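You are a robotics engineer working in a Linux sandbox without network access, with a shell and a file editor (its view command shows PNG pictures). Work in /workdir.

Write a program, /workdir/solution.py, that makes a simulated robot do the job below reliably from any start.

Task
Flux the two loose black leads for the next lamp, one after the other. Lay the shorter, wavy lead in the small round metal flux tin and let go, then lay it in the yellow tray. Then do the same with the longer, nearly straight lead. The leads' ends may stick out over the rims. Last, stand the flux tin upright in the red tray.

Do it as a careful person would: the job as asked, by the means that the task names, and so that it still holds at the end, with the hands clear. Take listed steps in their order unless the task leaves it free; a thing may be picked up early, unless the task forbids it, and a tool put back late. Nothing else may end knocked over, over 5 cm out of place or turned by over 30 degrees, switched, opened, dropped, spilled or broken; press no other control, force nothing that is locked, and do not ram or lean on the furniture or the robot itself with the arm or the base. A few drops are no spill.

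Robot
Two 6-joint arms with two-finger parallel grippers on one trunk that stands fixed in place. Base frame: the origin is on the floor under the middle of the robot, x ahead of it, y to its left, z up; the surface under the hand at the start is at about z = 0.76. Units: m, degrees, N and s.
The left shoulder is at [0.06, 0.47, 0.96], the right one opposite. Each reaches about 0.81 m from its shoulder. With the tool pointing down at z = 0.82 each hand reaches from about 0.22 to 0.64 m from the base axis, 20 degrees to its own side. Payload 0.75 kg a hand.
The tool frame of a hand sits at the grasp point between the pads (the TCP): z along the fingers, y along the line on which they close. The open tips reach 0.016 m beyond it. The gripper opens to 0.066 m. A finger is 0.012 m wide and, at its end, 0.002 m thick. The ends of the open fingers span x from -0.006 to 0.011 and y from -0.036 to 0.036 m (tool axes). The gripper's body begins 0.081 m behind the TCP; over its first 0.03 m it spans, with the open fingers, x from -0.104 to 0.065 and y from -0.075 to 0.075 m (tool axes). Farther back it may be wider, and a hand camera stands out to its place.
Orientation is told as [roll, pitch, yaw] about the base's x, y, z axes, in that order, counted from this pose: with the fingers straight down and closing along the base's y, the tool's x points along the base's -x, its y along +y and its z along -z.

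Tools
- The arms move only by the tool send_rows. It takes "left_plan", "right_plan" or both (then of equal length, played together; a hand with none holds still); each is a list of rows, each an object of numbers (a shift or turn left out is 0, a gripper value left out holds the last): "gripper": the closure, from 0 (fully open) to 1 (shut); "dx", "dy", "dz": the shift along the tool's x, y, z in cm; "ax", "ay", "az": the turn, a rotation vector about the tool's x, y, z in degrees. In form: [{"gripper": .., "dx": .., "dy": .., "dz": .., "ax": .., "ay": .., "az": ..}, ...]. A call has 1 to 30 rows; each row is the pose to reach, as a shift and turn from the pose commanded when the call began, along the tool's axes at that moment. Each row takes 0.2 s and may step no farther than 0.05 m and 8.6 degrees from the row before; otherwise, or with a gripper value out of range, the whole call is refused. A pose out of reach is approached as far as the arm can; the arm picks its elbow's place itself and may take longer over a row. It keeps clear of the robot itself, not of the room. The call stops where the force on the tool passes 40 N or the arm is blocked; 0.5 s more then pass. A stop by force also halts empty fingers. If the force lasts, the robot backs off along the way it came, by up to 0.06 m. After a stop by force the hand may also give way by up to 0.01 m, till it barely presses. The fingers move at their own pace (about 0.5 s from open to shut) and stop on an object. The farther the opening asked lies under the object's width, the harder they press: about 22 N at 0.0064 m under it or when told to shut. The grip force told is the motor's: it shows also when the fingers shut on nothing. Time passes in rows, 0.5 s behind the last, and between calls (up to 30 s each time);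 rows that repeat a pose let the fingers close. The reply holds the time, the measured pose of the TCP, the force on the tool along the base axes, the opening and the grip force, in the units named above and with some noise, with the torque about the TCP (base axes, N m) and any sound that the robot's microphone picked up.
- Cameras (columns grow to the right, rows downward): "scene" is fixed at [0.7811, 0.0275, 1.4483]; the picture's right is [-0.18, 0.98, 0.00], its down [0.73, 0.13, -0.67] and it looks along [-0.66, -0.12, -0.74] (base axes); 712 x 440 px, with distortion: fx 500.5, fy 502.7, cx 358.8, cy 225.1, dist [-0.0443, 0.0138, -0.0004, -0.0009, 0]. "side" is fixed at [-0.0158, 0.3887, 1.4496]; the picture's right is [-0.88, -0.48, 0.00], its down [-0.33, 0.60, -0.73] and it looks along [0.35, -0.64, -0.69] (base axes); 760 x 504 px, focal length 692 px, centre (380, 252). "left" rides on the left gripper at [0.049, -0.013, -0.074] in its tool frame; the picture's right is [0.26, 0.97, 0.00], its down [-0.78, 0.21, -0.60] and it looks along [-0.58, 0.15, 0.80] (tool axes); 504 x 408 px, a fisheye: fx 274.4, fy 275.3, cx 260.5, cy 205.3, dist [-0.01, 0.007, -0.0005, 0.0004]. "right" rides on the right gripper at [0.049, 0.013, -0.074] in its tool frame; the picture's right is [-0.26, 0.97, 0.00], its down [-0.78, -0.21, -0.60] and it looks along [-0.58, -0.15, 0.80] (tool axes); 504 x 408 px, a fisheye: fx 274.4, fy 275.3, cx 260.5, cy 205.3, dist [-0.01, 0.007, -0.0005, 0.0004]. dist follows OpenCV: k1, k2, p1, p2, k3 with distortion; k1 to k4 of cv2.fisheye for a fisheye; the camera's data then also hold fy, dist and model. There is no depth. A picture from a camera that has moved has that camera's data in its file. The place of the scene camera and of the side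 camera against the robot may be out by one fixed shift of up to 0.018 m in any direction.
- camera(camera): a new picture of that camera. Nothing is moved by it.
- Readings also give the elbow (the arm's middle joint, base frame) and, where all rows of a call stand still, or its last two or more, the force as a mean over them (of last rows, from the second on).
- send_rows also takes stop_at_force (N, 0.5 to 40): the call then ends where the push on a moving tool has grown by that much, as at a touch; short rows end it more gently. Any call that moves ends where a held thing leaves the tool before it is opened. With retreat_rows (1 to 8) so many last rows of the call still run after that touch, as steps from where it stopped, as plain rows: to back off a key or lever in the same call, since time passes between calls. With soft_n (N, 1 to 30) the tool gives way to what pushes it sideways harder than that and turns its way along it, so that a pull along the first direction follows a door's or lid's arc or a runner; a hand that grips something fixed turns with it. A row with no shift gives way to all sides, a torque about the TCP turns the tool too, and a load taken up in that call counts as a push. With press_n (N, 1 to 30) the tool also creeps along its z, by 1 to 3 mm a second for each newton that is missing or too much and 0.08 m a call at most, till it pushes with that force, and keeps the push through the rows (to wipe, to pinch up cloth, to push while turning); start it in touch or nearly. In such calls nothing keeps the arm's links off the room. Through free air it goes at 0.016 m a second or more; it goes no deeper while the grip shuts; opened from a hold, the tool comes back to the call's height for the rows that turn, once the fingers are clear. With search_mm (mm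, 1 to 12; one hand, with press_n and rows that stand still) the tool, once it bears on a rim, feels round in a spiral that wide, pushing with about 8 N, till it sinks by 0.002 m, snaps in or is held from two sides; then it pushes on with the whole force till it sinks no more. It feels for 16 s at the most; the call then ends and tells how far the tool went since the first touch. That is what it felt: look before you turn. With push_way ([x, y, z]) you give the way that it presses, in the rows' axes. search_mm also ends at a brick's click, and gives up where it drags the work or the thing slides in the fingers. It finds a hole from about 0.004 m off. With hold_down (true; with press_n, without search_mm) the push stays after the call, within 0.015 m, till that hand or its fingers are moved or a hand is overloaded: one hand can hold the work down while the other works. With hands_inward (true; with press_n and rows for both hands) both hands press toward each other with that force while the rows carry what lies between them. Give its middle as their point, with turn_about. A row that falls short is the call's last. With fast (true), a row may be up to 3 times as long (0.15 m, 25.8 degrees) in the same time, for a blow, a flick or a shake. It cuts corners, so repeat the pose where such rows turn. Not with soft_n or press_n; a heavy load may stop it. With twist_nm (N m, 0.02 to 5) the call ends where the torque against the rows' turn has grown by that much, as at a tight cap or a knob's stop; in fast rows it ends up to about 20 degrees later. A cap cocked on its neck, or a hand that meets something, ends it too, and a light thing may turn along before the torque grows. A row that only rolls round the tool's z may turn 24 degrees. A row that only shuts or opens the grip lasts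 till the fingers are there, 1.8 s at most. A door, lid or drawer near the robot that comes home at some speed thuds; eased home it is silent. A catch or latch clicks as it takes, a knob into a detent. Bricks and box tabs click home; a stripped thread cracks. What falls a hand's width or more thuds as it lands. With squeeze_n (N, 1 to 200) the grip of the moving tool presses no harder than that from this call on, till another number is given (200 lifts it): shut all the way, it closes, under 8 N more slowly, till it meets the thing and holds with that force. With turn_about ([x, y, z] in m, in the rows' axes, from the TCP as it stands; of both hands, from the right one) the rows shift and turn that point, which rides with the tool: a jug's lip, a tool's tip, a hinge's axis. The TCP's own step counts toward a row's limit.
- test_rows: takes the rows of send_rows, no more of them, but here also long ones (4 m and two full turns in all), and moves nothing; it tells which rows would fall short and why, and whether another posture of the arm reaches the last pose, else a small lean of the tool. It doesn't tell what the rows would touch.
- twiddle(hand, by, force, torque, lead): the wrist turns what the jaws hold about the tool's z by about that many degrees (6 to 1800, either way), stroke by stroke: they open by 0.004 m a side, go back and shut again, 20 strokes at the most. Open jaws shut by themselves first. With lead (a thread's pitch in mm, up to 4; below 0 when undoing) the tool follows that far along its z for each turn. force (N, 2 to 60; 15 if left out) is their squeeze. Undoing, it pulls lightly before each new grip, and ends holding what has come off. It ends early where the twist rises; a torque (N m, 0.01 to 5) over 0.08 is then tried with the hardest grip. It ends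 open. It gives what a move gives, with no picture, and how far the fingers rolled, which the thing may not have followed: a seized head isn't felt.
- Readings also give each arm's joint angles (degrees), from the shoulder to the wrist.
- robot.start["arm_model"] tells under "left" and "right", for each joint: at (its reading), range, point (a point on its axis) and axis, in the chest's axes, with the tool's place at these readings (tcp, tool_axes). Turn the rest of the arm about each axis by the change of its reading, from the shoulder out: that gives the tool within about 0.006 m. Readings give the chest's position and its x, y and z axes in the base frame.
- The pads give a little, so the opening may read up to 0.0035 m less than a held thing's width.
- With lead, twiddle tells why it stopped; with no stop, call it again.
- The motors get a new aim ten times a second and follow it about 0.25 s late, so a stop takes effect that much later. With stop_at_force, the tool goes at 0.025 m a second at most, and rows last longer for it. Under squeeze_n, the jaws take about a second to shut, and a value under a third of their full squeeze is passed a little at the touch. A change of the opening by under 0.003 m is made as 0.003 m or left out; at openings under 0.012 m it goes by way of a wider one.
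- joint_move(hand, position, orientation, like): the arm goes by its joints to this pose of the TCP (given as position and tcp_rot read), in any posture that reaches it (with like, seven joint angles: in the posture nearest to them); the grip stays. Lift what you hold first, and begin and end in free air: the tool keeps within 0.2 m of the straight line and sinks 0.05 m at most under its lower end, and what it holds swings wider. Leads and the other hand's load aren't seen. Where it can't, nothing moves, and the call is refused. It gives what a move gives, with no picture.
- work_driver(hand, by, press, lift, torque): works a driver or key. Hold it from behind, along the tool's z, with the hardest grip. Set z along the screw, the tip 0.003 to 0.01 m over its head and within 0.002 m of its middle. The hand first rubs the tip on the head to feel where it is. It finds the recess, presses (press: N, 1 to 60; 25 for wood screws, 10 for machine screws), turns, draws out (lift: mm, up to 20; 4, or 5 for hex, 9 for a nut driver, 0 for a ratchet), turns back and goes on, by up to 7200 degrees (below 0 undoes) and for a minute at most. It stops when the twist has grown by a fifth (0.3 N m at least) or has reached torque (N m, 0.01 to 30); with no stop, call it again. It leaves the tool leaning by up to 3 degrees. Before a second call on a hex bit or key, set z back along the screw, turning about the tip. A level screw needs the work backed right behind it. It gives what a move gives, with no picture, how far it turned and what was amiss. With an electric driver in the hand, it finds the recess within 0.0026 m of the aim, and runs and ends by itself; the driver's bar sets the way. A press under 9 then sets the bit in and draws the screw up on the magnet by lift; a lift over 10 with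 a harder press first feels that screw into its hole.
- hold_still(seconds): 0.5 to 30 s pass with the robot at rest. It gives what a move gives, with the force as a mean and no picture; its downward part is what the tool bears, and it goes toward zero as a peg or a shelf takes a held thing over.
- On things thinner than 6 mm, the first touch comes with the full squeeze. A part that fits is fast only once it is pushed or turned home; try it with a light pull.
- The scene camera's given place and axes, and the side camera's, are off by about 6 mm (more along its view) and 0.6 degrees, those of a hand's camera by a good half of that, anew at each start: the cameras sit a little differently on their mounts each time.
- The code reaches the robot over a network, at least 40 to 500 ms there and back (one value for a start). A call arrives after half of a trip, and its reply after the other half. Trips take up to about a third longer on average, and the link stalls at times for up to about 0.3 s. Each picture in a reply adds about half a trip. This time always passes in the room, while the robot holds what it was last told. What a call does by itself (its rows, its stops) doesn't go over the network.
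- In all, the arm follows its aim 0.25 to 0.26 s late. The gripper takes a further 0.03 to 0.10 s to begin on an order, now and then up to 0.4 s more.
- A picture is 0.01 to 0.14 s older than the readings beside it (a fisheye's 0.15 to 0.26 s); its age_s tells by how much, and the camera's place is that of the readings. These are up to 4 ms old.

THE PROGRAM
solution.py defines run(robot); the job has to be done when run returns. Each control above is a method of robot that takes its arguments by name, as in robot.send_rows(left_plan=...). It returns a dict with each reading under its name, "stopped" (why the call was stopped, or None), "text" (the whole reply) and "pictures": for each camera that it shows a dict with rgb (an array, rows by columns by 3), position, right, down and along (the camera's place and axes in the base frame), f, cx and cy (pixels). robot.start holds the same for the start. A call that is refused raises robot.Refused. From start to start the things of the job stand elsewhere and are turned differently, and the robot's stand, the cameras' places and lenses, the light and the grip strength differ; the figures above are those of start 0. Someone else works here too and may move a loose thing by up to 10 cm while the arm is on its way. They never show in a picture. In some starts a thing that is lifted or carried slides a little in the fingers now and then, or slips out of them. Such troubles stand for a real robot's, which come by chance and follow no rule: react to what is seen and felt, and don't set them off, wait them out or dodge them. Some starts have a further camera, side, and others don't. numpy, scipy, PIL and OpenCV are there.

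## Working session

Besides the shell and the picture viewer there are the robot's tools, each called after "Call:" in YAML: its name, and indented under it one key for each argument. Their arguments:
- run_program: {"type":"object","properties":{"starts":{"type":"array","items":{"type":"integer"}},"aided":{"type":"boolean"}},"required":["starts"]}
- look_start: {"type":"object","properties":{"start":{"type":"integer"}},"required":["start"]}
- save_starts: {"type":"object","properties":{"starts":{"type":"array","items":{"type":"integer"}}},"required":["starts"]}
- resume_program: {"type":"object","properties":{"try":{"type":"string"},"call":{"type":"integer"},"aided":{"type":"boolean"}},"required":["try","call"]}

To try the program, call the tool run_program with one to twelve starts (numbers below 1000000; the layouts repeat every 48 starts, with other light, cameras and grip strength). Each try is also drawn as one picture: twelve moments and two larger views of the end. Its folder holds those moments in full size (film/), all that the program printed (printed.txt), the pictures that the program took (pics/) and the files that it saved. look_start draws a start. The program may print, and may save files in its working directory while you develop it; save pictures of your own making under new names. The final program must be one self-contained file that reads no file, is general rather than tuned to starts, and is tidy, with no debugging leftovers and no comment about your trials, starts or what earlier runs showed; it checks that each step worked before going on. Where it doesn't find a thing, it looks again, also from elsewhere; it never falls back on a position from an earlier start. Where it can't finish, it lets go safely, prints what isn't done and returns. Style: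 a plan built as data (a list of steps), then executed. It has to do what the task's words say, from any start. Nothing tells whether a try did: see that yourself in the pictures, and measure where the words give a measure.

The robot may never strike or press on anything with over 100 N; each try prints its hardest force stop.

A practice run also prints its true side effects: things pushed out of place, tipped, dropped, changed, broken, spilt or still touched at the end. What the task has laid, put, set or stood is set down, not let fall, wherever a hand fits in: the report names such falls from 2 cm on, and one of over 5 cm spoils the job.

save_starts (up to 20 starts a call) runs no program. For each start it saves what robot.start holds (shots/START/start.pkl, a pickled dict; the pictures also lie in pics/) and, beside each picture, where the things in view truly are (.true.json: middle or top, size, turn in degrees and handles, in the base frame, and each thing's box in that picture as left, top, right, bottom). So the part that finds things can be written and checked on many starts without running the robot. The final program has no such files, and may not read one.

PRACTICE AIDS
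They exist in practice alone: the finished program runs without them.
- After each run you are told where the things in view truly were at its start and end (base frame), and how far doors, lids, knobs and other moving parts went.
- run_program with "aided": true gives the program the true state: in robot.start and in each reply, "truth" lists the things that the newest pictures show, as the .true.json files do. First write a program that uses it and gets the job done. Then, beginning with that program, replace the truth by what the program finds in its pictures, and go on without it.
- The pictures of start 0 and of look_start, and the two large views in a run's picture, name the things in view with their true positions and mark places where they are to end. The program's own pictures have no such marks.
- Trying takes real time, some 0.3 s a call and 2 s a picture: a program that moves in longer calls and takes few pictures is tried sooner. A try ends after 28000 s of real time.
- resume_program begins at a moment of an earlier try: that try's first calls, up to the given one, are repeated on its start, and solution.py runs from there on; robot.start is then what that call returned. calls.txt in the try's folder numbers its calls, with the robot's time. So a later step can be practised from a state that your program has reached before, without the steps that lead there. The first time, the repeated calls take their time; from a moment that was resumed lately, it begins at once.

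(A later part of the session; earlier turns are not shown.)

```bash
cd /workdir; ls; ls dev src; wc -l src/*.py; cat src/a_head.py src/d_arm.py
```

```text
__pycache__
dev
pics
runs
shots
solution.py
src
start0
dev:
__pycache__
an1.py
arm0.py
audit.py
build.sh
cam.py
ed.py
exp.py
finger.pkl
fitfinger.py
fitfinger2.py
fitfinger3.py
kin.py
lead_s.pkl
lead_w.pkl
leadfit.py
leadview.py
lg.sh
lib.py
m.png
m2.png
mont.py
ms.png
mw.png
o.txt
o1.txt
o2.txt
sinks.sh
t1.py
t10.py
t11.py
t12.py
t13.py
t14.py
t15.py
t16.py
t17.py
t18.py
t19.py
t2.py
t20.py
t21.py
t22.py
t23.py
t3.py
t4.py
t5.py
t6.py
t7.py
t8.py
t9.py
tincrops.py
vm.py

src:
a_head.py
b_view.py
c_things.py
d_arm.py
e_choose.py
f_job.py
z_debug.py
  103 src/a_head.py
  188 src/b_view.py
  440 src/c_things.py
  146 src/d_arm.py
  120 src/e_choose.py
  324 src/f_job.py
   86 src/z_debug.py
 1407 total
"""Flux two leads in the tin, lay them in the yellow tray, and stand the tin in the red tray.

The job is a list of steps, each of which takes one thing to another. Things are found roughly in any
picture by their shape and colour, and measured exactly by the working hand's camera, close up, because
only that camera's place against the fingertips can be known well. Lengths are in m, angles in degrees.
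"""
from dataclasses import dataclass
from functools import partial
from itertools import product

import cv2
import numpy as np
from scipy.interpolate import CubicSpline
from scipy.spatial.transform import Rotation

BENCH = 0.76
PLATE_EDGE, PLATE_TOP = 0.177, 0.835  # The robot's own base plate.
WORK_AREA = ((0.17, -0.48), (0.64, 0.32))
UP = np.array([0.0, 0.0, 1.0])
TOOL_DOWN = np.diag([-1.0, 1.0, -1.0])
IMPOSSIBLE = 1000.0


# ---------------------------------------------------------------- geometry

def turn(axis, degrees):
    """Rotation matrices about the coordinate axis 0, 1 or 2."""
    c, s = np.cos(np.radians(degrees)), np.sin(np.radians(degrees))
    i, j = (axis + 1) % 3, (axis + 2) % 3
    matrix = np.zeros(c.shape + (3, 3))
    matrix[..., axis, axis] = 1
    matrix[..., i, i] = matrix[..., j, j] = c
    matrix[..., i, j], matrix[..., j, i] = -s, s
    return matrix


def spin(vector):
    """Rotation matrix of a rotation vector."""
    return Rotation.from_rotvec(vector, degrees=True).as_matrix()


def spin_of(matrix):
    return Rotation.from_matrix(matrix).as_rotvec(degrees=True)


def length(vector):
    return np.linalg.norm(vector, axis=-1)


def unit(vector):
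    return vector / (length(vector)[..., None] + 1e-12)


def heading(vector):
    return np.degrees(np.arctan2(vector[..., 1], vector[..., 0]))


def wrap(degrees, period=360.0):
    return (degrees + period / 2) % period - period / 2


def ramp(value, low, high):
    """0 up to low, 1 from high on."""
    return np.clip((value - low) / (high - low), 0.0, 1.0)


def combinations(*choices):
    """Every combination of the choices, as one array for each of them."""
    return [grid.ravel() for grid in np.meshgrid(*choices, indexing="ij")]


@dataclass
class Pose:
    """A place and a rotation matrix, or a stack of them."""
    p: np.ndarray
    R: np.ndarray

    def __getitem__(self, index):
        return Pose(self.p[index], self.R[index])

    def __matmul__(self, other):
        return Pose(self.p + self.R @ other.p, self.R @ other.R)

    def inverse(self):
        return Pose(-self.R.T @ self.p, self.R.T)

    def apply(self, points):
        return points @ self.R.swapaxes(-1, -2) + (self.p if self.p.ndim == 1 else self.p[:, None])

    def shifted(self, shift):
        return Pose(self.p + shift, self.R)

    def raised(self, height):
        return self.shifted(np.multiply.outer(height, UP))


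class Failed(Exception):
    """An attempt went wrong, so that the step has to be tried again."""


class Lost(Failed):
    """A thing can't be found, so that trying again is of no use."""



# ---------------------------------------------------------------- the arms

class Arm:
    """One arm. Its soft joints sag and stop short of their aim, and every move makes up for that."""
    LINKS = (0.3059, 0.3, 0.2)
    LONGEST_REACH, LOWEST_SHOULDER = 0.574, 68.0
    JOINT_LIMITS = np.array([170.0, 100.0, 170.0, 100.0, 120.0, 170.0])
    PLAY = np.array([0.13, 1.1, 0.42, 0.1, 0.25, 0.22])
    OPEN = 0.066

    def __init__(self, robot, side):
        self.robot, self.side = robot, side
        outward = 1 if side == "left" else -1
        self.shoulder = np.array([0.06, 0.47 * outward, 0.96])
        self.parking = Pose(np.array([0.3, 0.35 * outward, 1.0]), TOOL_DOWN)
        self.read(robot.start)
        self.command = self.pose
        self.lag = {1: -self.PLAY.copy(), -1: self.PLAY.copy()}
        self.eye_shift = camera_shift(robot.start["pictures"][side], self.pose, self.width)

    def read(self, reply):
        attitude = Rotation.from_euler("xyz", reply[f"{self.side}_tcp_rot"], degrees=True).as_matrix()
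        self.pose = Pose(np.array(reply[f"{self.side}_position"]), attitude @ TOOL_DOWN)
        self.push = reply[f"{self.side}_wrist_force"][2]
        self.width = reply[f"{self.side}_width"]

    def view_of(self, picture):
        view = View(picture)
        view.eye += self.pose.R @ self.eye_shift
        for side in (-1, 1):
            view.hide(self.pose.apply(on_finger(np.vstack([FINGER_OUTLINE, FINGER_CORNERS]), side, self.width)))
        return view

    def look(self):
        return self.view_of(self.robot.camera(camera=self.side)["pictures"][self.side])

    def wrist(self, pose):
        """The wrist's heading, distance and height from the shoulder."""
        wrist = pose.p - self.LINKS[2] * pose.R[..., 2] - self.shoulder
        return heading(wrist), length(wrist[..., :2]), wrist[..., 2]

    def joints(self, pose):
        upper, fore, _ = self.LINKS
        swing, out, up = self.wrist(pose)
        elbow = np.arccos(np.clip((out ** 2 + up ** 2 - upper ** 2 - fore ** 2) / (2 * upper * fore), -1, 1))
        lift = np.arctan2(out, up) - np.arctan2(fore * np.sin(elbow), upper + fore * np.cos(elbow))
        m = (turn(2, swing) @ turn(1, np.degrees(lift + elbow))).swapaxes(-1, -2) @ pose.R
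        return np.stack([swing, *np.degrees([lift, elbow, np.arctan2(m[..., 1, 2], m[..., 0, 2]),
                                             np.arccos(np.clip(m[..., 2, 2], -1, 1)),
                                             np.arctan2(m[..., 2, 1], -m[..., 2, 0])])], -1)

    def forward(self, q):
        upper = turn(2, q[0]) @ turn(1, q[1])
        fore = upper @ turn(1, q[2])
        hand = fore @ turn(2, q[3]) @ turn(1, q[4]) @ turn(2, q[5])
        return Pose(self.shoulder + np.dot(self.LINKS, [upper[:, 2], fore[:, 2], hand[:, 2]]), hand)

    def spare_reach(self, pose):
        upper, fore, _ = self.LINKS
        _, out, up = self.wrist(pose)
        elbow = upper * turn(1, self.LOWEST_SHOULDER)[:, 2]
        farthest = np.minimum(elbow[0] + np.sqrt(fore ** 2 - np.clip(up - elbow[2], -fore, 0) ** 2),
                              np.sqrt(np.maximum(self.LONGEST_REACH ** 2 - up ** 2, 0)))
        return farthest - out

    def within_reach(self, pose):
        return pose.shifted(min(self.spare_reach(pose), 0) * turn(2, self.wrist(pose)[0])[:, 0])

    def strain(self, poses):
        """The cost of poses: for leaning, for nearing the arm's limits and for turning the hand to get there."""
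        q, spare = self.joints(poses), self.spare_reach(poses)
        lean = np.degrees(np.arccos(np.clip(-poses.R[..., 2, 2], -1, 1)))
        beyond = (spare < 0) | (abs(q) > self.JOINT_LIMITS).any(-1) | (q[..., 4] < 15) | (lean > 46)
        return (IMPOSSIBLE * beyond + (lean / 15) ** 2 + 6 * ramp(-spare, -0.03, 0) ** 2
                + 3 * ramp(abs(q[..., 5]), 145, 170) + abs(q[..., 5] - self.joints(self.pose)[5]) / 120)

    def sag(self, pose):
        return np.array([0, max(0, 4 * (self.wrist(pose)[1] - 0.34)), 0, 0, 0, 0])

    def send(self, aims, opening=None):
        poses = [pose for start, aim in zip([self.command, *aims], aims) for pose in self.way(start, aim, 1.65) or [aim]]
        for first in range(0, len(poses), 30):
            rows = []
            for pose in poses[first:first + 30]:
                step = self.command.inverse() @ pose
                rows.append(dict(zip(("dx", "dy", "dz", "ax", "ay", "az"), np.r_[100 * step.p, spin_of(step.R)].tolist())))
                if opening is not None:
                    rows[-1]["gripper"] = 1 - opening / self.OPEN
            reply = self.robot.send_rows(**{f"{self.side}_plan": rows})
            self.read(reply)
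            self.command = self.pose if reply["stopped"] else pose
            if reply["stopped"]:
                raise Failed(f"the {self.side} arm was stopped: {reply['stopped']}")

    def way(self, start, goal, stride=1.0):
        """Poses on the straight line to a goal; the hand turns the way round that its wrist allows."""
        change = self.joints(goal) - self.joints(start)
        twist = change[0] - change[5]
        twist += wrap(heading(goal.R[:, 1]) - heading(start.R[:, 1]) - twist)
        tilt = spin_of(turn(2, -twist) @ goal.R @ start.R.T)
        count = int(np.ceil(max(length(goal.p - start.p) / 0.02, np.hypot(twist, length(tilt)) / 5) / stride - 1e-6))
        return [Pose(start.p + part * (goal.p - start.p), turn(2, part * twist) @ spin(part * tilt) @ start.R)
                for part in np.arange(1, count + 1) / max(count, 1)]

    def follow(self, way, opening=None):
        """Goes through the poses, each joint's aim leading it by its lag, and learns these lags."""
        first = q = self.joints(self.pose)
        lead, direction, aims = wrap(self.joints(self.command) - q), np.zeros(6), []
        for pose in map(self.within_reach, way or [self.pose]):
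            change = wrap(self.joints(pose) - q)
            q = q + change
            direction = np.where(abs(change) > 0.02, np.sign(change), direction)
            lead = np.where(direction == 0, lead, -self.sag(pose) - np.where(direction > 0, self.lag[1], self.lag[-1]))
            aims.append(self.forward(q + lead))
        self.send(aims + 2 * aims[-1:], opening)
        error = np.clip(wrap(self.joints(self.pose) - q), -0.6, 0.6) * (direction * (q - first) > 0.1)
        for sign in (1, -1):
            self.lag[sign] += error * np.where(direction == sign, 0.6, 0.3)

    def move(self, *goals, opening=None):
        legs = zip((self.pose, *goals), goals)
        self.follow([pose for start, goal in legs for pose in self.way(start, goal)], opening)

    def grip(self, opening):
        self.send([self.command] * 4, opening)

    def sink(self, depth):
        """Goes on downward in small steps, and tells whether a touch ended that early; it then stops pressing."""
        end, free_push, held_back = self.pose.p[2] - depth, abs(self.push), 0.0
        while self.pose.p[2] > end + 0.0007:
            before = self.pose.p[2]
            step = min(0.002, before - end + 0.0003)
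            self.send([self.command.raised(-step)] * 2)
            held_back = max(0.0, held_back + step - (before - self.pose.p[2]) - 0.0003)
            if self.push > free_push + (3.5 if held_back > 0.002 else 5.5) or held_back > 0.007:
                self.send([self.command.raised(held_back)] * 2)
                return True
            if held_back < 0.001:
                free_push += 0.5 * (abs(self.push) - free_push)
        return False

    def park(self):
        if length(self.pose.p - self.parking.p) > 0.03:
            self.move(self.parking, opening=self.OPEN)
```

```bash
cd /workdir; cat src/f_job.py
```

```text
# ---------------------------------------------------------------- doing the job

@dataclass
class Step:
    thing: object
    target: object

    def __str__(self):
        return f"the {self.thing.name} into the {self.target.name}"


class Job:
    ATTEMPTS = 8
    GRIPPED = (0.0005, 0.009)
    LEEWAY = 0.12
    CARRY_HEIGHT, FREE_HEIGHT = BENCH + 0.041, BENCH + 0.065
    SEARCH_POINTS = [(0.3, -0.02), (0.3, -0.18), (0.3, -0.32), (0.45, -0.28), (0.46, -0.12), (0.46, 0.05), (0.44, 0.2),
                     (0.3, 0.16)]

    def __init__(self, robot, leads, containers):
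        self.robot, self.leads, self.containers = robot, leads, containers
        self.troubles = (Failed, robot.Refused)
        self.arms = [Arm(robot, side) for side in ("left", "right")]
        self.arm, self.load, self.hold = None, None, None
        pictures = robot.start["pictures"]
        self.fixed_cameras = [name for name in ("scene", "side") if name in pictures]
        views = [View(pictures[name]) for name in self.fixed_cameras] + [arm.view_of(pictures[arm.side]) for arm in self.arms]
        for thing in containers + leads:
            thing.pose = next(iter(self.sight(thing, views)), None)

    def obstacles(self, thing=None):
        return [container for container in self.containers if container is not thing and container.pose is not None]

    def engage(self, arm):
        if arm is not self.arm:
            for other in self.arms:
                if other is not arm:
                    other.park()
            self.arm = arm

    def clear_hands(self):
        for arm in self.arms:
            arm.park()
        self.arm = None

    def cleared(self, way):
        """Poses shifted off the base plate and raised, till the hand and its load pass over everything."""
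        outline, height = fingers(Arm.OPEN), self.FREE_HEIGHT
        if self.load is not None:
            body = self.hold.apply(self.load.body)
            drooping = body + np.outer(length(body - FINGERTIP), [0, 0, self.load.DROOP])
            outline, height = np.vstack([fingers(0.0), drooping]), self.CARRY_HEIGHT
        leads = [lead for lead in self.leads if lead is not self.load and lead.pose is not None]
        shifts = []
        for pose in way:
            x, _, z = pose.apply(outline).min(0)
            shift = np.array([max(PLATE_EDGE + 0.016 - x, 0), 0, 0])
            over = rise_needed(pose.apply(np.vstack([outline, HAND_BODY])) + shift, leads, 0.015) + 0.01
            shifts.append(shift + max(height - z, over, 0) * UP)
        return [pose.shifted(np.max(shifts[max(i - 1, 0):i + 2], 0)) for i, pose in enumerate(way)]

    def across(self, goal):
        return self.cleared([self.arm.pose] + self.arm.way(self.arm.pose, goal, stride=0.9))

    def travel(self, goal, opening=Arm.OPEN):
        """Takes the empty hand up, across and down."""
        self.arm.move(*self.across(goal), goal, opening=opening)

    # ---- finding

    def overview(self):
        return [View(self.robot.camera(camera=name)["pictures"][name]) for name in self.fixed_cameras]

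    @staticmethod
    def sight(thing, views, leeway=0.17):
        """Rough poses of a thing, the likeliest first. Places on which cameras agree count most."""
        sightings = [thing.find(view, WORK_AREA) for view in views]
        sightings = sorted((s for s in sightings if s.quality > thing.GOOD - leeway and s.seen > 0.25
                            and FarCorners.walls(s.pose.p)[0] > 0), key=Sighting.worth, reverse=True)
        places = []
        while sightings:
            same = [s for s in sightings if length(s.pose.p - sightings[0].pose.p) < 0.06]
            sightings = [s for s in sightings if length(s.pose.p - same[0].pose.p) >= 0.06]
            weights = [s.worth() ** 4 for s in same]
            places.append((sum(weights), Pose(np.average([s.pose.p for s in same], 0, weights), same[0].pose.R)))
        return [pose for _, pose in sorted(places, key=lambda place: -place[0])]

    def likely_places(self, thing):
        """Where the fixed cameras see a thing, then where a search with the hands does."""
        self.clear_hands()
        yield from self.sight(thing, self.overview())
        for x, y in self.SEARCH_POINTS:
            self.travel(self.viewpoint(self.arms, np.array([x, y, BENCH]), np.arange(0, 360, 15), 0.14))
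            yield from self.sight(thing, [self.arm.look()])

    def viewpoint(self, arms, point, yaws, height):
        """Engages the arm that sees a point best, and gives the pose from which it does."""
        choice = min((best_viewpoint(arm, point, yaws, height) for arm in arms),
                     key=lambda choice: choice.cost + 5 * (choice.arm is not self.arm))
        self.engage(choice.arm)
        return choice.tool

    def glance(self, view):
        """Takes the poses of the containers that a close view shows well."""
        for container in self.obstacles(self.load):
            sighting = container.find(view, box_around(container.pose.p, 0.12))
            stayed = length(sighting.pose.p - container.pose.p) < 0.03
            if sighting.quality > container.GOOD + (0 if stayed else 0.15) and sighting.seen > 0.45:
                container.pose = sighting.pose

    def inspect(self, thing, arms, leeway):
        """Measures a thing from close by, and tells whether it was at or near its supposed place."""
        for _ in range(3):
            supposed = thing.pose
            tool = self.viewpoint(arms, supposed.p, thing.view_yaws(), 0.07)
            views = []
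            for sidestep in (SIDESTEP, -SIDESTEP) if thing.STEREO else (0,):
                self.travel(tool.shifted(sidestep * tool.R[:, 1]))
                views.insert(0, self.arm.look())
            self.glance(views[0])
            sighting = thing.examine(views, self.obstacles(thing))
            if sighting.quality < thing.GOOD - leeway or sighting.seen < 0.3:
                break
            thing.pose = sighting.pose
            if sighting.seen > 0.6 and length(thing.pose.p - supposed.p) < 0.04:
                thing.witness = self.arm
                return True
        return False

    def locate(self, thing):
        """Makes sure that a hand has measured a thing; a search that finds nothing is made once more."""
        if thing.witness is not None or thing.pose is not None and self.inspect(thing, self.arms, self.LEEWAY):
            return
        for leeway in (0.0, self.LEEWAY):
            for thing.pose in self.likely_places(thing):
                if self.inspect(thing, self.arms, leeway):
                    return
        thing.pose = None
        raise Lost(f"the {thing.name} is nowhere to be seen")

    def free_spot(self, thing, near):
        """The roomiest place in the middle of the bench, close to a point."""
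        x, y = combinations(np.arange(0.29, 0.46, 0.01), np.arange(-0.25, 0.16, 0.01))
        points = np.c_[x, y, np.full_like(x, BENCH)]
        room = np.min([np.full_like(x, 0.05)] + [obstacle.walls(points)[0] for obstacle in self.obstacles(thing)], 0)
        return FreeSpot(Pose(points[(room - 0.15 * length(points - near)).argmax()], np.eye(3)))

    # ---- handling

    @staticmethod
    def moved_along(tool, before, after):
        """A pose of the tool, moved on the level as a thing has been."""
        rotation = turn(2, wrap(heading(after.R[:, 0]) - heading(before.R[:, 0]), 180))
        return Pose(before.p + (after.p - before.p) * [1, 1, 0] + rotation @ (tool.p - before.p), rotation @ tool.R)

    def choose_grip(self, thing, target):
        """A grip, as measured by the hand that is to make it."""
        grip = best_grip(self.arms, thing, target, self.obstacles(thing))
        if grip.arm not in (None, thing.witness):
            if not self.inspect(thing, [grip.arm], self.LEEWAY):
                raise Failed(f"the {thing.name} isn't where it was")
            grip = best_grip([grip.arm], thing, target, self.obstacles(thing))
        return grip

    def take(self, thing, grip):
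        arm, before = grip.arm, thing.pose
        self.engage(arm)
        above = grip.tool.raised(0.04)
        roomy = rise_needed(above.apply(fingers(Arm.OPEN)), self.obstacles(), 0.015) < -FAR
        self.travel(above, Arm.OPEN if roomy else grip.opening)
        sighting = thing.follow(arm.look())
        if sighting.quality < thing.GOOD - 1.5 * self.LEEWAY or length(sighting.pose.p - before.p) > 0.02:
            raise Failed(f"the {thing.name} isn't where it was")
        thing.pose, thing.witness = sighting.pose, None
        tool = self.moved_along(grip.tool, before, thing.pose)
        arm.grip(grip.opening)
        arm.move(tool.raised(0.02))
        arm.move(tool.raised(0.01))
        if arm.sink(arm.pose.p[2] - tool.p[2] + 0.012 * grip.grounded) and grip.grounded:
            arm.grip(AJAR)
            arm.sink(0.006)
        arm.grip(0.0)
        self.load, self.hold = thing, grip.tool.inverse() @ before
        thing.misses.append(self.hold.inverse().apply(FINGERTIP))
        self.check_load()
        thing.misses.clear()
        self.carry(arm.pose)

    def check_load(self):
        thing = self.load
        thing.pose = self.arm.pose @ self.hold
        if not self.GRIPPED[0] < self.arm.width < self.GRIPPED[1]:
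            self.load = None
            raise Failed(f"the {thing.name} isn't in the fingers")

    def carry(self, goal):
        """Carries the load low over everything, till it hangs over a goal."""
        self.arm.move(*self.across(goal))
        self.check_load()

    def choose_release(self, target):
        release = best_release(self.arm, self.load, self.hold, target, self.obstacles(self.load))
        if release.cost >= IMPOSSIBLE:
            raise Failed(f"the {self.arm.side} hand can't reach where the {self.load.name} has to go")
        return release

    def deliver(self, target):
        """Takes the load to its target, which is measured once more on arrival, and lays it in."""
        for tolerance in (0.015, 0.02, 0.025, 0.03):
            release, before = self.choose_release(target), target.pose
            self.carry(release.tool.shifted(-0.03 * release.tool.R[:, 0] * [1, 1, 0]))
            view = self.arm.look()
            if self.load.STANDS:
                view.hide(self.load.pose.apply(self.load.body))
            self.glance(view)
            sighting = target.follow(view)
            if sighting.quality < target.GOOD or sighting.seen < 0.3:
                target.witness = None
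                target.pose = next(iter(self.sight(target, self.overview(), 0.0)), target.pose)
                continue
            target.pose = sighting.pose
            if length(target.pose.p - before.p) < tolerance:
                release.tool = self.moved_along(release.tool, before, target.pose)
                return self.lay_down(release)
        raise Failed(f"the {target.name} isn't where it was")

    def lay_down(self, release):
        arm = self.arm
        self.carry(release.tool)
        arm.move(release.tool.raised(0.009))
        arm.sink(arm.pose.p[2] - release.tool.p[2] + (0.012 if release.grounded else -0.001))
        self.check_load()
        self.load = None
        self.withdraw(release.opening)

    def withdraw(self, opening):
        self.arm.grip(opening)
        back = self.arm.pose.shifted(-0.02 * self.arm.pose.R[:, 2])
        self.arm.move(back, back.raised(max(0.0, self.FREE_HEIGHT + 0.03 - back.p[2])))

    def transfer(self, thing, target):
        """Takes a thing to its target, or, where no hand reaches both, to a place between them."""
        grip = self.choose_grip(thing, target)
        if grip.arm is not None:
            self.take(thing, grip)
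            return self.deliver(target)
        spot = self.free_spot(thing, (thing.pose.p + target.pose.p) / 2)
        grip = self.choose_grip(thing, spot)
        if grip.arm is None:
            raise Failed(f"no hand reaches the {thing.name}")
        self.take(thing, grip)
        self.lay_down(self.choose_release(spot))

    def set_down(self):
        if self.load is not None:
            self.check_load()
            self.lay_down(self.choose_release(self.free_spot(self.load, self.arm.pose.p)))

    def draw_back(self):
        self.load = None
        if self.arm is not None and self.arm.pose.p[2] < self.FREE_HEIGHT + 0.02:
            self.withdraw(max(self.arm.width, NARROW))

    def attempt(self, *actions):
        """Does each of the actions as far as it goes."""
        for action in actions:
            try:
                action()
            except self.troubles as trouble:
                print(f"While letting go: {trouble}.")

    def perform(self, step):
        """Goes on till the step's thing is seen to lie in its target, and tells whether that came about."""
        thing, target = step.thing, step.target
        for attempt in range(self.ATTEMPTS + 1):
            try:
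                for container in self.containers:
                    if container is target or container.pose is None:
                        self.locate(container)
                self.locate(thing)
                if thing.lies_in(target):
                    return True
                if attempt < self.ATTEMPTS:
                    self.transfer(thing, target)
            except self.troubles as trouble:
                print(f"Taking {step}: {trouble}.")
                thing.witness = None
                self.attempt(self.set_down, self.draw_back)
                if isinstance(trouble, Lost):
                    break
        return False


def run(robot):
    wavy = Lead("wavy lead", [
        [-70.3, 1.0, 2.9], [-59.1, -3.4, 0.8], [-46.6, -8.2, -0.9], [-29.9, -12.7, -1.2], [-15.7, -13.4, -1.0],
        [-1.8, -10.7, 0.2], [11.9, -4.8, 1.4], [19.7, 1.9, 0.8], [22.9, 9.6, -0.8], [28.4, 15.1, -1.4],
        [40.5, 14.5, -1.3], [51.1, 9.9, 1.2], [57.4, 6.8, 3.1], [67.6, 1.0, 5.0]],
        balance_mm=(5, -1, 0), resting_rolls=(0, 180))
    straight = Lead("straight lead", [
        [-89.5, -4.1, -0.6], [-66.9, -1.1, -0.8], [-37.2, 2.3, -1.0], [-11.4, 3.7, -1.1], [14.2, 3.7, -1.2],
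        [40.6, 2.1, -1.1], [63.2, -0.6, -0.3], [73.3, -1.9, 0.3], [89.5, -4.1, 1.1]],
        balance_mm=(9, 3, -1), resting_rolls=(0, 55, 90, 125, 180))
    tin, yellow_tray, red_tray = Tin("flux tin"), Tray("yellow tray", hue=48), Tray("red tray", hue=2)
    plan = [
        Step(wavy, tin),
        Step(wavy, yellow_tray),
        Step(straight, tin),
        Step(straight, yellow_tray),
        Step(tin, red_tray),
    ]
    job = Job(robot, [wavy, straight], [tin, yellow_tray, red_tray])
    undone = list(plan)
    while undone and job.perform(undone[0]):
        undone.pop(0)
    if not undone:
        lasting = list({step.thing: step for step in plan}.values())[:-1]
        for step in lasting:
            step.thing.witness = None
        undone = [step for step in lasting if not job.perform(step)]
    job.attempt(*(arm.park for arm in job.arms))
    print("Not done: " + "; ".join(map(str, undone)) + "." if undone else "All done.")
```

```bash
cd /workdir; cat src/c_things.py
```

```text
# ---------------------------------------------------------------- the things, and how they are found

@dataclass
class Sighting:
    pose: Pose
    quality: float
    seen: float

    def worth(self):
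        return self.quality + 0.5 * min(self.seen, 0.7)


def box_around(point, half):
    return point[:2] - half, point[:2] + half


def bench_edge(view, point):
    """The x at which the bench's wooden front edge is seen near a point."""
    plan = Plan(view, (point[:2] - [0.05, 0.04], point[:2] + [0.01, 0.04]), BENCH, 0.002, 0)
    warmth = np.log((plan.rgb[..., 0] + 20) / (plan.rgb[..., 2] + 20))
    wood = plan.seen & (warmth > np.median(warmth) + 0.2)
    rows = np.flatnonzero(wood.sum(1) > 0.3 * plan.seen.sum(1) + 2)
    return plan.place((rows[0], 0))[0] if len(rows) else -np.inf


class Thing:
    """pose: where it was last; witness: the arm that has measured it there; misses: where pinches came up empty."""

    def __init__(self, name):
        self.name, self.pose, self.witness, self.misses = name, None, None, []


class Lead(Thing):
    """A stiff black lead: bare end, red cores, sheath, red cores, plug. Its x axis runs along it to the plug."""
    RADIUS = 0.0018
    DIRECTIONS = 12
    GOOD = 0.74
    BITE, ROLLS, DROOP, STANDS = 0.01, (0, -7, 7, -17, 17, -30, 30), 0.25, False
    STEREO = True

    def __init__(self, name, course_mm, balance_mm, resting_rolls):
        """course_mm: the middle line as it lies flat; its second point and the last but two end the sheath."""
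        super().__init__(name)
        self.restings, self.edge = turn(0, np.array(resting_rolls)), -np.inf
        course = np.array(course_mm) / 1000
        knots = np.r_[0, np.cumsum(length(np.diff(course, axis=0)))]
        self.curve = CubicSpline(knots, course)
        self.sheath = np.arange(knots[1], knots[-3], 0.004)
        self.cores = np.array([[0.003, knots[1]], knots[-3:-1]])
        along = np.linspace(0, knots[-1], 90)
        self.body = self.curve(along)
        self.radii = np.where(along > knots[-2], 2 * self.RADIUS, self.RADIUS)
        self.beyond = np.vstack([self.curve(end) + np.outer([0.008, 0.012, 0.016], sign * self.curve(end, 1))
                                 for end, sign in ((0, -1), (knots[-1], 1))])
        self.balance = np.array(balance_mm) / 1000
        self.middle = along[length(self.body - self.balance).argmin()]
        self.centre = self.balance / 2

    def at(self, pose, along):
        """Points and tangents, at distances along the lead."""
        return pose.apply(self.curve(along)), unit(self.curve(along, 1)) @ pose.R.T

    def anchors(self):
        """Where the lead can be pinched, its direction there, the way up, and a cost for the place.

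        At the bench's edge it is taken where it lies farthest in, and drawn inward.
        """
        along = self.sheath[1:-1]
        points, tangents = self.at(self.pose, along)
        inward = points[:, 0] - self.edge
        cost = (((along - self.middle) / 0.02) ** 2 + length(self.curve(along, 2)) / 20
                + 24 * ramp(-inward, -0.014, 0.004))
        return points + np.outer(inward < 0.02, [0.002, 0, 0]), tangents, UP, cost

    def walls(self, points):
        """How far points lie beside the lead, and its height there, as for a container without an inside."""
        body = self.pose.apply(self.body[::3])
        distances = length(points[..., None, :2] - body[:, :2])
        top = body[distances.argmin(-1), 2] + 2 * self.RADIUS
        return distances.min(-1), top, top

    def layings(self, hold):
        """Ways to lay the held lead along the base's x axis: attitudes, shifts along it, and costs."""
        hanging = TOOL_DOWN @ hold.R
        level = turn(1, np.degrees(np.arcsin(hanging[2, 0]))) @ turn(2, -heading(hanging[:, 0])) @ hanging
        slope, offset = np.array([(0, 0), (-9, 0), (9, 0), (-11, 0.012), (-11, 0.022), (11, -0.022), (11, -0.032)]).T
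        index, roll = combinations(range(len(slope)), (0, -12, 12, -24, 24, -36, 36))
        return turn(1, slope[index]) @ turn(0, roll) @ level, offset[index], abs(slope[index]) / 11

    @staticmethod
    def darkness(line, flank):
        return (flank - line) / (flank + 25)

    @staticmethod
    def tints(rgb):
        """How red and how yellow colours are."""
        red, green, blue = np.moveaxis(rgb, -1, 0)
        return np.array([red - green, green - blue]) / (red + green + 30)

    @staticmethod
    def scales(view, point):
        """How far from the lead its flanks are taken, and how much of its contrast this camera keeps."""
        pixel = view.pixel_size(point)
        return max(0.0036, 2.4 * pixel), min(1.0, 0.0011 / pixel)

    def dark_profiles(self, view, points, tangents, offsets):
        """Directions across the lead; how much darker a line is than both flanks, and than one; what is in sight."""
        flank, sharpness = self.scales(view, points.mean(0))
        across = view.across(points, tangents)
        colours, seen = zip(*(view.profiles(points, across, np.asarray(offsets) + s * flank) for s in (0, -1, 1)))
        line, *flanks = np.max(colours, -1)
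        return across, *(self.darkness(line, side) / sharpness for side in np.sort(flanks, 0)), np.all(seen, 0)

    def red_profile(self, view, points, tangents):
        """How much redder than both flanks a line is, without being yellower, and what is in sight."""
        flank, sharpness = self.scales(view, points.mean(0))
        offsets = [-1.6 * flank, 1.6 * flank, -0.0026, -0.0013, 0.0, 0.0013, 0.0026]
        rgb, seen = view.profiles(points, view.across(points, tangents), offsets)
        tints = self.tints(rgb)
        redder, yellower = tints[..., 2:] - tints[..., :2].max(-1, keepdims=True)
        return (redder - np.maximum(yellower, 0)).max(1) / sharpness, seen.all(1)

    def measure(self, view, pose, reach):
        points, tangents = self.at(pose, self.sheath)
        offsets = np.linspace(-reach, reach, 25)
        across, dark, _, seen = self.dark_profiles(view, points, tangents, offsets)
        found, dark = best_offsets(dark * seen, offsets, reach)
        parts = [(points, across, found, ramp(dark, 0.06, 0.25))]
        shifts = np.linspace(-2 * reach, 2 * reach, 25)
        for end, sign in ((self.cores[0, 1], -1), (self.cores[1, 0], 1)):
            point, tangent = self.at(pose, np.array([end]))
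            (red, seen), (black, also) = (
                self.red_profile(view, point + (shifts + s * sign * 0.002)[:, None] * tangent, tangent) for s in (1, -1))
            found, rise = best_offsets(((ramp(red, 0, 0.3) - ramp(black, 0, 0.3)) * seen * also)[None], shifts, 2 * reach)
            onward = np.cross(unit(point - view.eye), view.across(point, tangent))
            parts.append((point, onward, found * (onward * tangent).sum(), 2 * ramp(rise, 0.15, 0.5)))
        return joined(parts)

    def judge(self, view, pose):
        """How well the picture shows the sheath, red cores at both its ends, and no more sheath beyond."""
        near = [-0.0007, 0.0, 0.0007]
        _, line, edge, seen = self.dark_profiles(view, *self.at(pose, self.sheath), near)
        seen = seen.all(1)
        sheath = np.maximum(ramp(line, 0.04, 0.22), 0.6 * ramp(edge, 0.2, 0.4)).max(1)
        quality = (sheath * seen).sum() / max(seen.sum(), 8)
        for core in self.cores:
            red, shown = self.red_profile(view, *self.at(pose, np.linspace(core[0] - 0.002, core[1] + 0.002, 7)))
            missing = 1 - ramp(np.sort(red)[-3:].mean(), 0.03, 0.11) if shown.all() else 0.55
            quality -= 0.22 * missing * self.scales(view, pose.p)[1]
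        beyond = pose.apply(self.beyond)
        _, line, _, shown = self.dark_profiles(view, beyond, np.repeat(beyond[[2, 5]] - beyond[[0, 3]], 3, 0), near)
        return quality - 0.15 * (ramp(line, 0.06, 0.25) * shown).max(1).mean(), seen.mean()

    def refine(self, views, pose, slack, reaches=(0.006, 0.005, 0.004, 0.003, 0.002, 0.002)):
        pose = fit_pose(pose, lambda at, reach: joined(self.measure(v, at, reach) for v in views), reaches, slack)
        poses = [fit_pose(pose, partial(self.measure, view), (0.002, 0.002), (0.002, 0.002, 0.0005, 0.3, 0.3, 0.5))
                 for view in views]
        quality, seen = np.array([self.judge(*pair) for pair in zip(views, poses)]).T
        return Sighting(poses[0], np.average(quality, weights=seen + 1e-6), seen.max())

    def guesses(self, view, box, height, attitudes):
        """The likeliest poses in the box, by matching the lead's shape to dark lines and red spots."""
        plan = Plan(view, box, height, 0.0015, 0.12)
        flank, sharpness = self.scales(view, plan.middle)
        spread = np.ones((3, 3), np.uint8)
        seen = cv2.erode(plan.seen.astype(np.uint8), np.ones((7, 7), np.uint8)) > 0
        dark = [ramp(self.darkness(line, np.minimum(left, right)) / sharpness, 0.04, 0.3)
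                for line, left, right in plan.lines(plan.rgb.max(-1), 1.2 * flank, self.DIRECTIONS)]
        dark = [cv2.dilate(np.where(seen, layer, 0.4).astype(np.float32), spread) for layer in dark]
        red = cv2.morphologyEx(self.tints(plan.rgb)[0], cv2.MORPH_TOPHAT, np.ones((7, 7), np.uint8))
        red = cv2.dilate((1.5 * ramp(red / sharpness, 0.03, 0.12) * seen).astype(np.float32), spread, iterations=2)
        along = np.r_[self.sheath[::2], self.cores.mean(1)]
        found = []
        for attitude in attitudes:
            matches = []
            for yaw in range(0, 360, 4):
                pose = Pose(plan.middle, turn(2, yaw) @ attitude)
                points, tangents = self.at(pose, along)
                flat = view.onto(points, height)
                tangents = view.onto(points + 0.001 * tangents, height) - flat
                layers = [dark[i] for i in direction_index(tangents[:-2], self.DIRECTIONS)] + [red, red]
                score, index = peak(plan.total(layers, flat - plan.middle))
                matches.append((score, Pose(plan.place(index), pose.R)))
            found += [match for i, match in enumerate(matches)
                      if match[0] >= max(matches[i - 1][0], matches[(i + 1) % len(matches)][0])]
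        return [pose for _, pose in sorted(found, key=lambda match: -match[0])]

    def find(self, view, box):
        """Looks for the lead resting on the bench."""
        guesses = self.guesses(view, box, BENCH + 0.003, self.restings)[:4 * len(self.restings)]
        return max((self.refine([view], guess, (0.02, 0.02, 0.001, 2, 2, 10)) for guess in guesses), key=Sighting.worth)

    def examine(self, views, containers):
        """Looks for the lead near its supposed place: flat on the bench, or in any attitude in or on a container."""
        box = box_around(self.pose.p, 0.06)
        flat = self.find(views[0], box)
        self.edge = bench_edge(views[0], flat.pose.p)
        if flat.worth() > 1.2 and self.room(flat.pose, containers) > 0.006:
            return flat
        attitudes = [turn(1, pitch) @ turn(0, roll) for pitch in (0, -18, 18) for roll in range(0, 360, 45)]
        guesses = self.guesses(views[0], box, BENCH + 0.02, attitudes)[:24] + [flat.pose, self.pose]
        free = max((self.refine(views, guess, (0.02, 0.02, 0.01, 15, 15, 15)) for guess in guesses), key=Sighting.worth)
        if self.room(free.pose, containers) > -0.01 and not self.rim_gaps(free.pose, containers):
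            return flat
        for _ in range(3):
            gap, ray = min(self.rim_gaps(free.pose, containers), default=0), free.pose.p - views[0].eye
            free.pose = free.pose.shifted(-ray / ray[2] * np.clip(gap, -0.005, 0.005))
        return free

    def room(self, pose, containers):
        """How far the lead keeps outside the containers."""
        return min((container.walls(pose.apply(self.body))[0].min() for container in containers), default=np.inf)

    def rim_gaps(self, pose, containers):
        """How far the lead seems to float over the rims, at its points that lie on one."""
        points, gaps = pose.apply(self.body), []
        for container in containers:
            outside, rim, _ = container.walls(points)
            over = points[:, 2] - self.radii - rim
            gaps += list(over[(abs(outside) < 0.0035) & (over > -0.016)])
        return gaps

    def follow(self, view):
        """Finds the lead again, very near its known place and at its known height."""
        return self.refine([view], self.pose, (0.01, 0.01, 0.0005, 1, 1, 4), (0.012, 0.009, 0.006, 0.004, 0.003, 0.002))

    def view_yaws(self):
        return heading(self.pose.R[:, 0]) + np.array([0, 180])

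    def lies_in(self, target):
        return target.walls(self.pose.apply(np.array([np.zeros(3), self.balance])))[0].max() < -0.007


class Container(Thing):
    """What the tin and the trays have in common."""
    STEREO = False

    def examine(self, views, containers):
        return self.find(views[0], box_around(self.pose.p, 0.06))

    def follow(self, view):
        return self.find(view, box_around(self.pose.p, 0.03))

    def view_yaws(self):
        return np.arange(0, 360, 15)


class Tin(Container):
    """The flux tin: a brown ring round a pale disc of flux. Its origin is the middle of its rim."""
    RADIUS, WALL, HEIGHT, DEPTH = 0.0316, 0.003, 0.023, 0.016
    FLUX_RADIUS, FLUX_DEPTH = 0.0264, 0.01
    GOOD, UPRIGHT = 0.75, np.cos(np.radians(14))
    BITE, ROLLS, DROOP, STANDS, ROOM = 0.011, (8,), 0.05, True, 0.003
    OUTWARD = turn(2, np.arange(48) * 7.5)[..., 0]
    ROUND = np.cross(UP, OUTWARD)

    def __init__(self, name):
        super().__init__(name)
        self.body = np.vstack([self.RADIUS * self.OUTWARD, self.RADIUS * self.OUTWARD - self.HEIGHT * UP])
        self.radii, self.centre = np.zeros(len(self.body)), np.zeros(3)

    def anchors(self):
        """Where the wall can be pinched, its direction there, the way up along it, and no extra cost."""
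        points = self.pose.apply((self.RADIUS - self.WALL / 2) * self.OUTWARD)
        return points, self.ROUND @ self.pose.R.T, self.pose.R[:, 2], 0.0

    def layings(self, hold):
        """Ways to stand the held tin with the hand toward the base's x axis: attitudes, shifts along it, and costs."""
        offset = np.array([0, -0.01, 0.01, -0.02, 0.02])
        return turn(2, np.full(5, -heading(hold.inverse().apply(FINGERTIP)))), offset, np.zeros(5)

    def walls(self, points):
        """How far points lie outside the wall, the height of its rim, and that of the floor inside it."""
        outside = length((points - self.pose.p)[..., :2]) - self.RADIUS + self.WALL / 2
        return outside, self.pose.p[2], self.pose.p[2] - self.DEPTH

    @staticmethod
    def paler(inside, outside):
        return np.log((inside.min(-1) + 20) / (outside.min(-1) + 20)) / 0.3

    @staticmethod
    def browner(inside, outside):
        """How much warmer than the bench, or less red than a tray, the first colour is."""
        tints = [rgb / (rgb.sum(-1, keepdims=True) + 30) for rgb in (inside, outside)]
        red, green, blue = np.moveaxis(tints[0] - tints[1], -1, 0)
        return np.maximum(red - blue, (green - red) / 2) / 0.06

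    def rings(self, view, pose):
        """The rim's outline and the outline of as much flux as is in sight, each with the contrast across it."""
        eye = pose.inverse().apply(view.eye)
        flux = self.FLUX_RADIUS * self.OUTWARD - self.FLUX_DEPTH * UP
        opening = self.RADIUS - self.WALL
        hidden = length(flux + (eye - flux) * self.FLUX_DEPTH / (eye[2] + self.FLUX_DEPTH)) > opening
        flux[hidden] = opening * self.OUTWARD[hidden]
        return (pose.apply(self.RADIUS * self.OUTWARD), self.browner), (pose.apply(flux), self.paler)

    def edges(self, view, pose, offsets, half):
        """For both rings: points, inward directions, contrasts at offsets along these, and what is in sight."""
        half = max(half, view.pixel_size(pose.p))
        for points, contrast in self.rings(view, pose):
            inward = view.across(points, self.ROUND @ pose.R.T)
            (inside, seen), (outside, also) = (view.profiles(points, inward, offsets + s * half) for s in (1, -1))
            yield points, inward, contrast(inside, outside) * seen * also, (seen & also).all(1)

    def measure(self, view, pose, reach):
        offsets = np.linspace(-reach, reach, 25)
        parts = []
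        for weight, (points, inward, contrast, _) in zip((1.0, 0.6), self.edges(view, pose, offsets, 0.0008)):
            found, contrast = best_offsets(contrast / np.maximum(contrast.max(1, keepdims=True), 1), offsets, reach)
            parts.append((points, inward, found, weight * ramp(contrast, 0.15, 0.8)))
        return joined(parts)

    def judge(self, view, pose):
        """How well the picture shows both rings, and cream-coloured flux within them."""
        (_, _, rim, seen), (edge, _, flux, also) = self.edges(view, pose, np.array([-0.0005, 0.0005]), 0.0016)
        quality = sum(weight * (ramp(contrast.max(1), 0.2, 0.7) * shown).sum() / max(shown.sum(), 12)
                      for weight, contrast, shown in ((0.6, rim, seen), (0.4, flux, also)))
        rgb, shown = view.colours(edge.mean(0) + (edge - edge.mean(0)) * np.array([0.2, 0.5, 0.8])[:, None, None])
        if shown.sum() < 20:
            return 0.0, seen.mean()
        rgb = np.median(rgb[shown], 0)
        return quality - 0.5 * ramp(np.ptp(rgb) / (rgb.max() + 1), 0.4, 0.55), seen.mean()

    def refine(self, view, pose, slack):
        pose = fit_pose(pose, partial(self.measure, view), (0.008, 0.006, 0.004, 0.003, 0.002, 0.0015, 0.001), slack)
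        return Sighting(pose, *self.judge(view, pose))

    def guesses(self, view, box):
        """The places in the box that look most like the middle of the two rings."""
        plan = Plan(view, box, BENCH + self.HEIGHT, 0.0015, 0.04)
        rgb = cv2.blur(plan.rgb, (3, 3))
        scores = np.zeros(plan.size, np.float32)
        for way in self.OUTWARD[::3, :2] / plan.cell:
            for contrast, *radii in ((self.paler, 0.014, 0.029), (self.browner, 0.027, 0.037)):
                inside, outside = (np.round(radius * way).astype(int) for radius in radii)
                scores += np.where(plan.inner(plan.seen, inside) & plan.inner(plan.seen, outside),
                                   ramp(contrast(plan.inner(rgb, inside), plan.inner(rgb, outside)), 0.1, 1.0), 0.4)
        scores = cv2.GaussianBlur(scores, (0, 0), 1.5)
        for _ in range(8):
            _, index = peak(scores)
            cv2.circle(scores, (int(index[1]), int(index[0])), 6, 0, -1)
            yield plan.place(index)

    def find(self, view, box):
        """Looks for the tin standing upright."""
        return max((self.refine(view, Pose(place, np.eye(3)), (0.02, 0.02, 0.0003, 0.3, 0.3, 0.01))
                    for place in self.guesses(view, box)), key=Sighting.worth)

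    def examine(self, views, containers):
        """Looks for the tin near its supposed place: upright, or else leaning on something."""
        upright = super().examine(views, containers)
        leans = [np.eye(3)] + [spin(25 * axis) for axis in self.OUTWARD[::8]]
        place = views[0].onto(upright.pose.p, BENCH + self.HEIGHT + 0.012)
        free = max((self.refine(views[0], Pose(place, lean), (0.02, 0.02, 0.02, 20, 20, 0.01)) for lean in leans),
                   key=Sighting.worth)
        return free if free.pose.R[2, 2] < self.UPRIGHT and free.quality > upright.quality + 0.05 else upright

    def follow(self, view):
        if self.pose.R[2, 2] > self.UPRIGHT:
            return super().follow(view)
        return self.refine(view, self.pose, (0.01, 0.01, 0.0005, 1, 1, 0.01))

    def lies_in(self, target):
        return self.pose.R[2, 2] > self.UPRIGHT and target.walls(self.pose.apply(self.body))[0].max() < 0.002


class Tray(Container):
    """A coloured tray. Its origin is the middle of its rim, and its x axis runs along its long side."""
    HALF, HEIGHT, DEPTH = np.array([0.07, 0.05]), 0.028, 0.025
    GOOD = 0.6
    ROOM = 0.025

    def __init__(self, name, hue):
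        super().__init__(name)
        self.hue = hue

    def walls(self, points):
        """How far points lie outside the wall, the height of its rim, and that of the floor inside it."""
        over = abs(((points - self.pose.p) @ self.pose.R)[..., :2]) - (self.HALF - 0.002)
        return length(np.maximum(over, 0)) + np.minimum(over.max(-1), 0), self.pose.p[2], self.pose.p[2] - self.DEPTH

    def outline(self, view, pose):
        """The tray's corners, as seen on the plane of its rim, from its middle."""
        corners = np.array(list(product((-1, 1), (-1, 1))))
        rim = np.c_[corners * self.HALF, np.zeros(4)]
        foot = np.c_[corners * (self.HALF - 0.005), np.full(4, -self.HEIGHT)]
        return (view.onto(pose.apply(np.vstack([rim, foot])), pose.p[2]) - pose.p)[:, :2]

    def match(self, view, box, height, cell, yaws):
        """The pose at which the tray's outline covers most of its colour, with its rim at that height."""
        plan = Plan(view, box, height, cell, 0.13)
        hue, saturation, value = cv2.split(cv2.cvtColor(plan.rgb / 255, cv2.COLOR_RGB2HSV))
        coloured = (abs(wrap(hue - self.hue)) < 18) & (saturation > 0.27) & (value > 0.15)
        votes = (np.where(coloured, 1.0, np.where(value < 0.25, -0.3, -1.0)) * plan.seen).astype(np.float32)
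        x, y = np.indices(plan.size)
        best = (-np.inf,)
        for yaw in yaws:
            corners = self.outline(view, Pose(plan.middle, turn(2, yaw))) / cell + plan.margin
            shape = np.zeros((2 * plan.margin + 1,) * 2, np.float32)
            cv2.fillConvexPoly(shape, cv2.convexHull((16 * corners[:, ::-1]).round().astype(np.int32)), 1.0, shift=4)
            scores = cv2.matchTemplate(votes, shape, cv2.TM_CCORR)[:plan.size[0], :plan.size[1]] / shape.sum()
            if self.pose is not None:
                away = np.hypot(plan.low[0] + cell * x - self.pose.p[0], plan.low[1] + cell * y - self.pose.p[1])
                scores -= 0.5 * np.minimum(away, 0.04) + 0.0005 * abs(wrap(yaw - heading(self.pose.R[:, 0]), 180))
            score, index = peak(scores)
            if score > best[0]:
                best = score, index, yaw, shape
        _, (i, j), yaw, shape = best
        seen, coloured = (layer[i:i + len(shape), j:j + len(shape)] for layer in (plan.seen, coloured & plan.seen))
        around = (cv2.dilate(shape, np.ones((3, 3)), iterations=int(0.012 / cell)) - shape) * seen
        quality = (coloured * shape).sum() / ((seen * shape).sum() + 1) - (coloured * around).sum() / (around.sum() + 1)
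        return Sighting(Pose(plan.place((i, j)), turn(2, yaw)), quality, (seen * shape).sum() / shape.sum())

    def find(self, view, box):
        """Looks for the tray on the bench; it may seem higher or lower, since a hand's height is read roughly."""
        rim = BENCH + self.HEIGHT
        rough = self.match(view, box, rim, 0.003, range(0, 180, 6)).pose
        yaws = heading(rough.R[:, 0]) + np.arange(-20, 21, 2)
        sighting = max((self.match(view, box_around(rough.p, 0.03), rim + off, 0.0015, yaws)
                        for off in ((-0.01, -0.005, 0, 0.005, 0.01) if view.fisheye else (0,))),
                       key=lambda sighting: sighting.quality - 3 * abs(sighting.pose.p[2] - rim))
        sighting.pose.p[2] = rim
        return sighting


class FarCorners:
    """The bench's corners beyond the work, where tall equipment may stand."""
    X, Y, TOP = 0.425, 0.405, 0.915

    @classmethod
    def walls(cls, points):
        return np.maximum(cls.X - points[..., 0], cls.Y - abs(points[..., 1])), cls.TOP, cls.TOP


@dataclass
class FreeSpot:
    """A place on the bench to put a thing down for a while."""
    pose: Pose
    ROOM = 0.02
```

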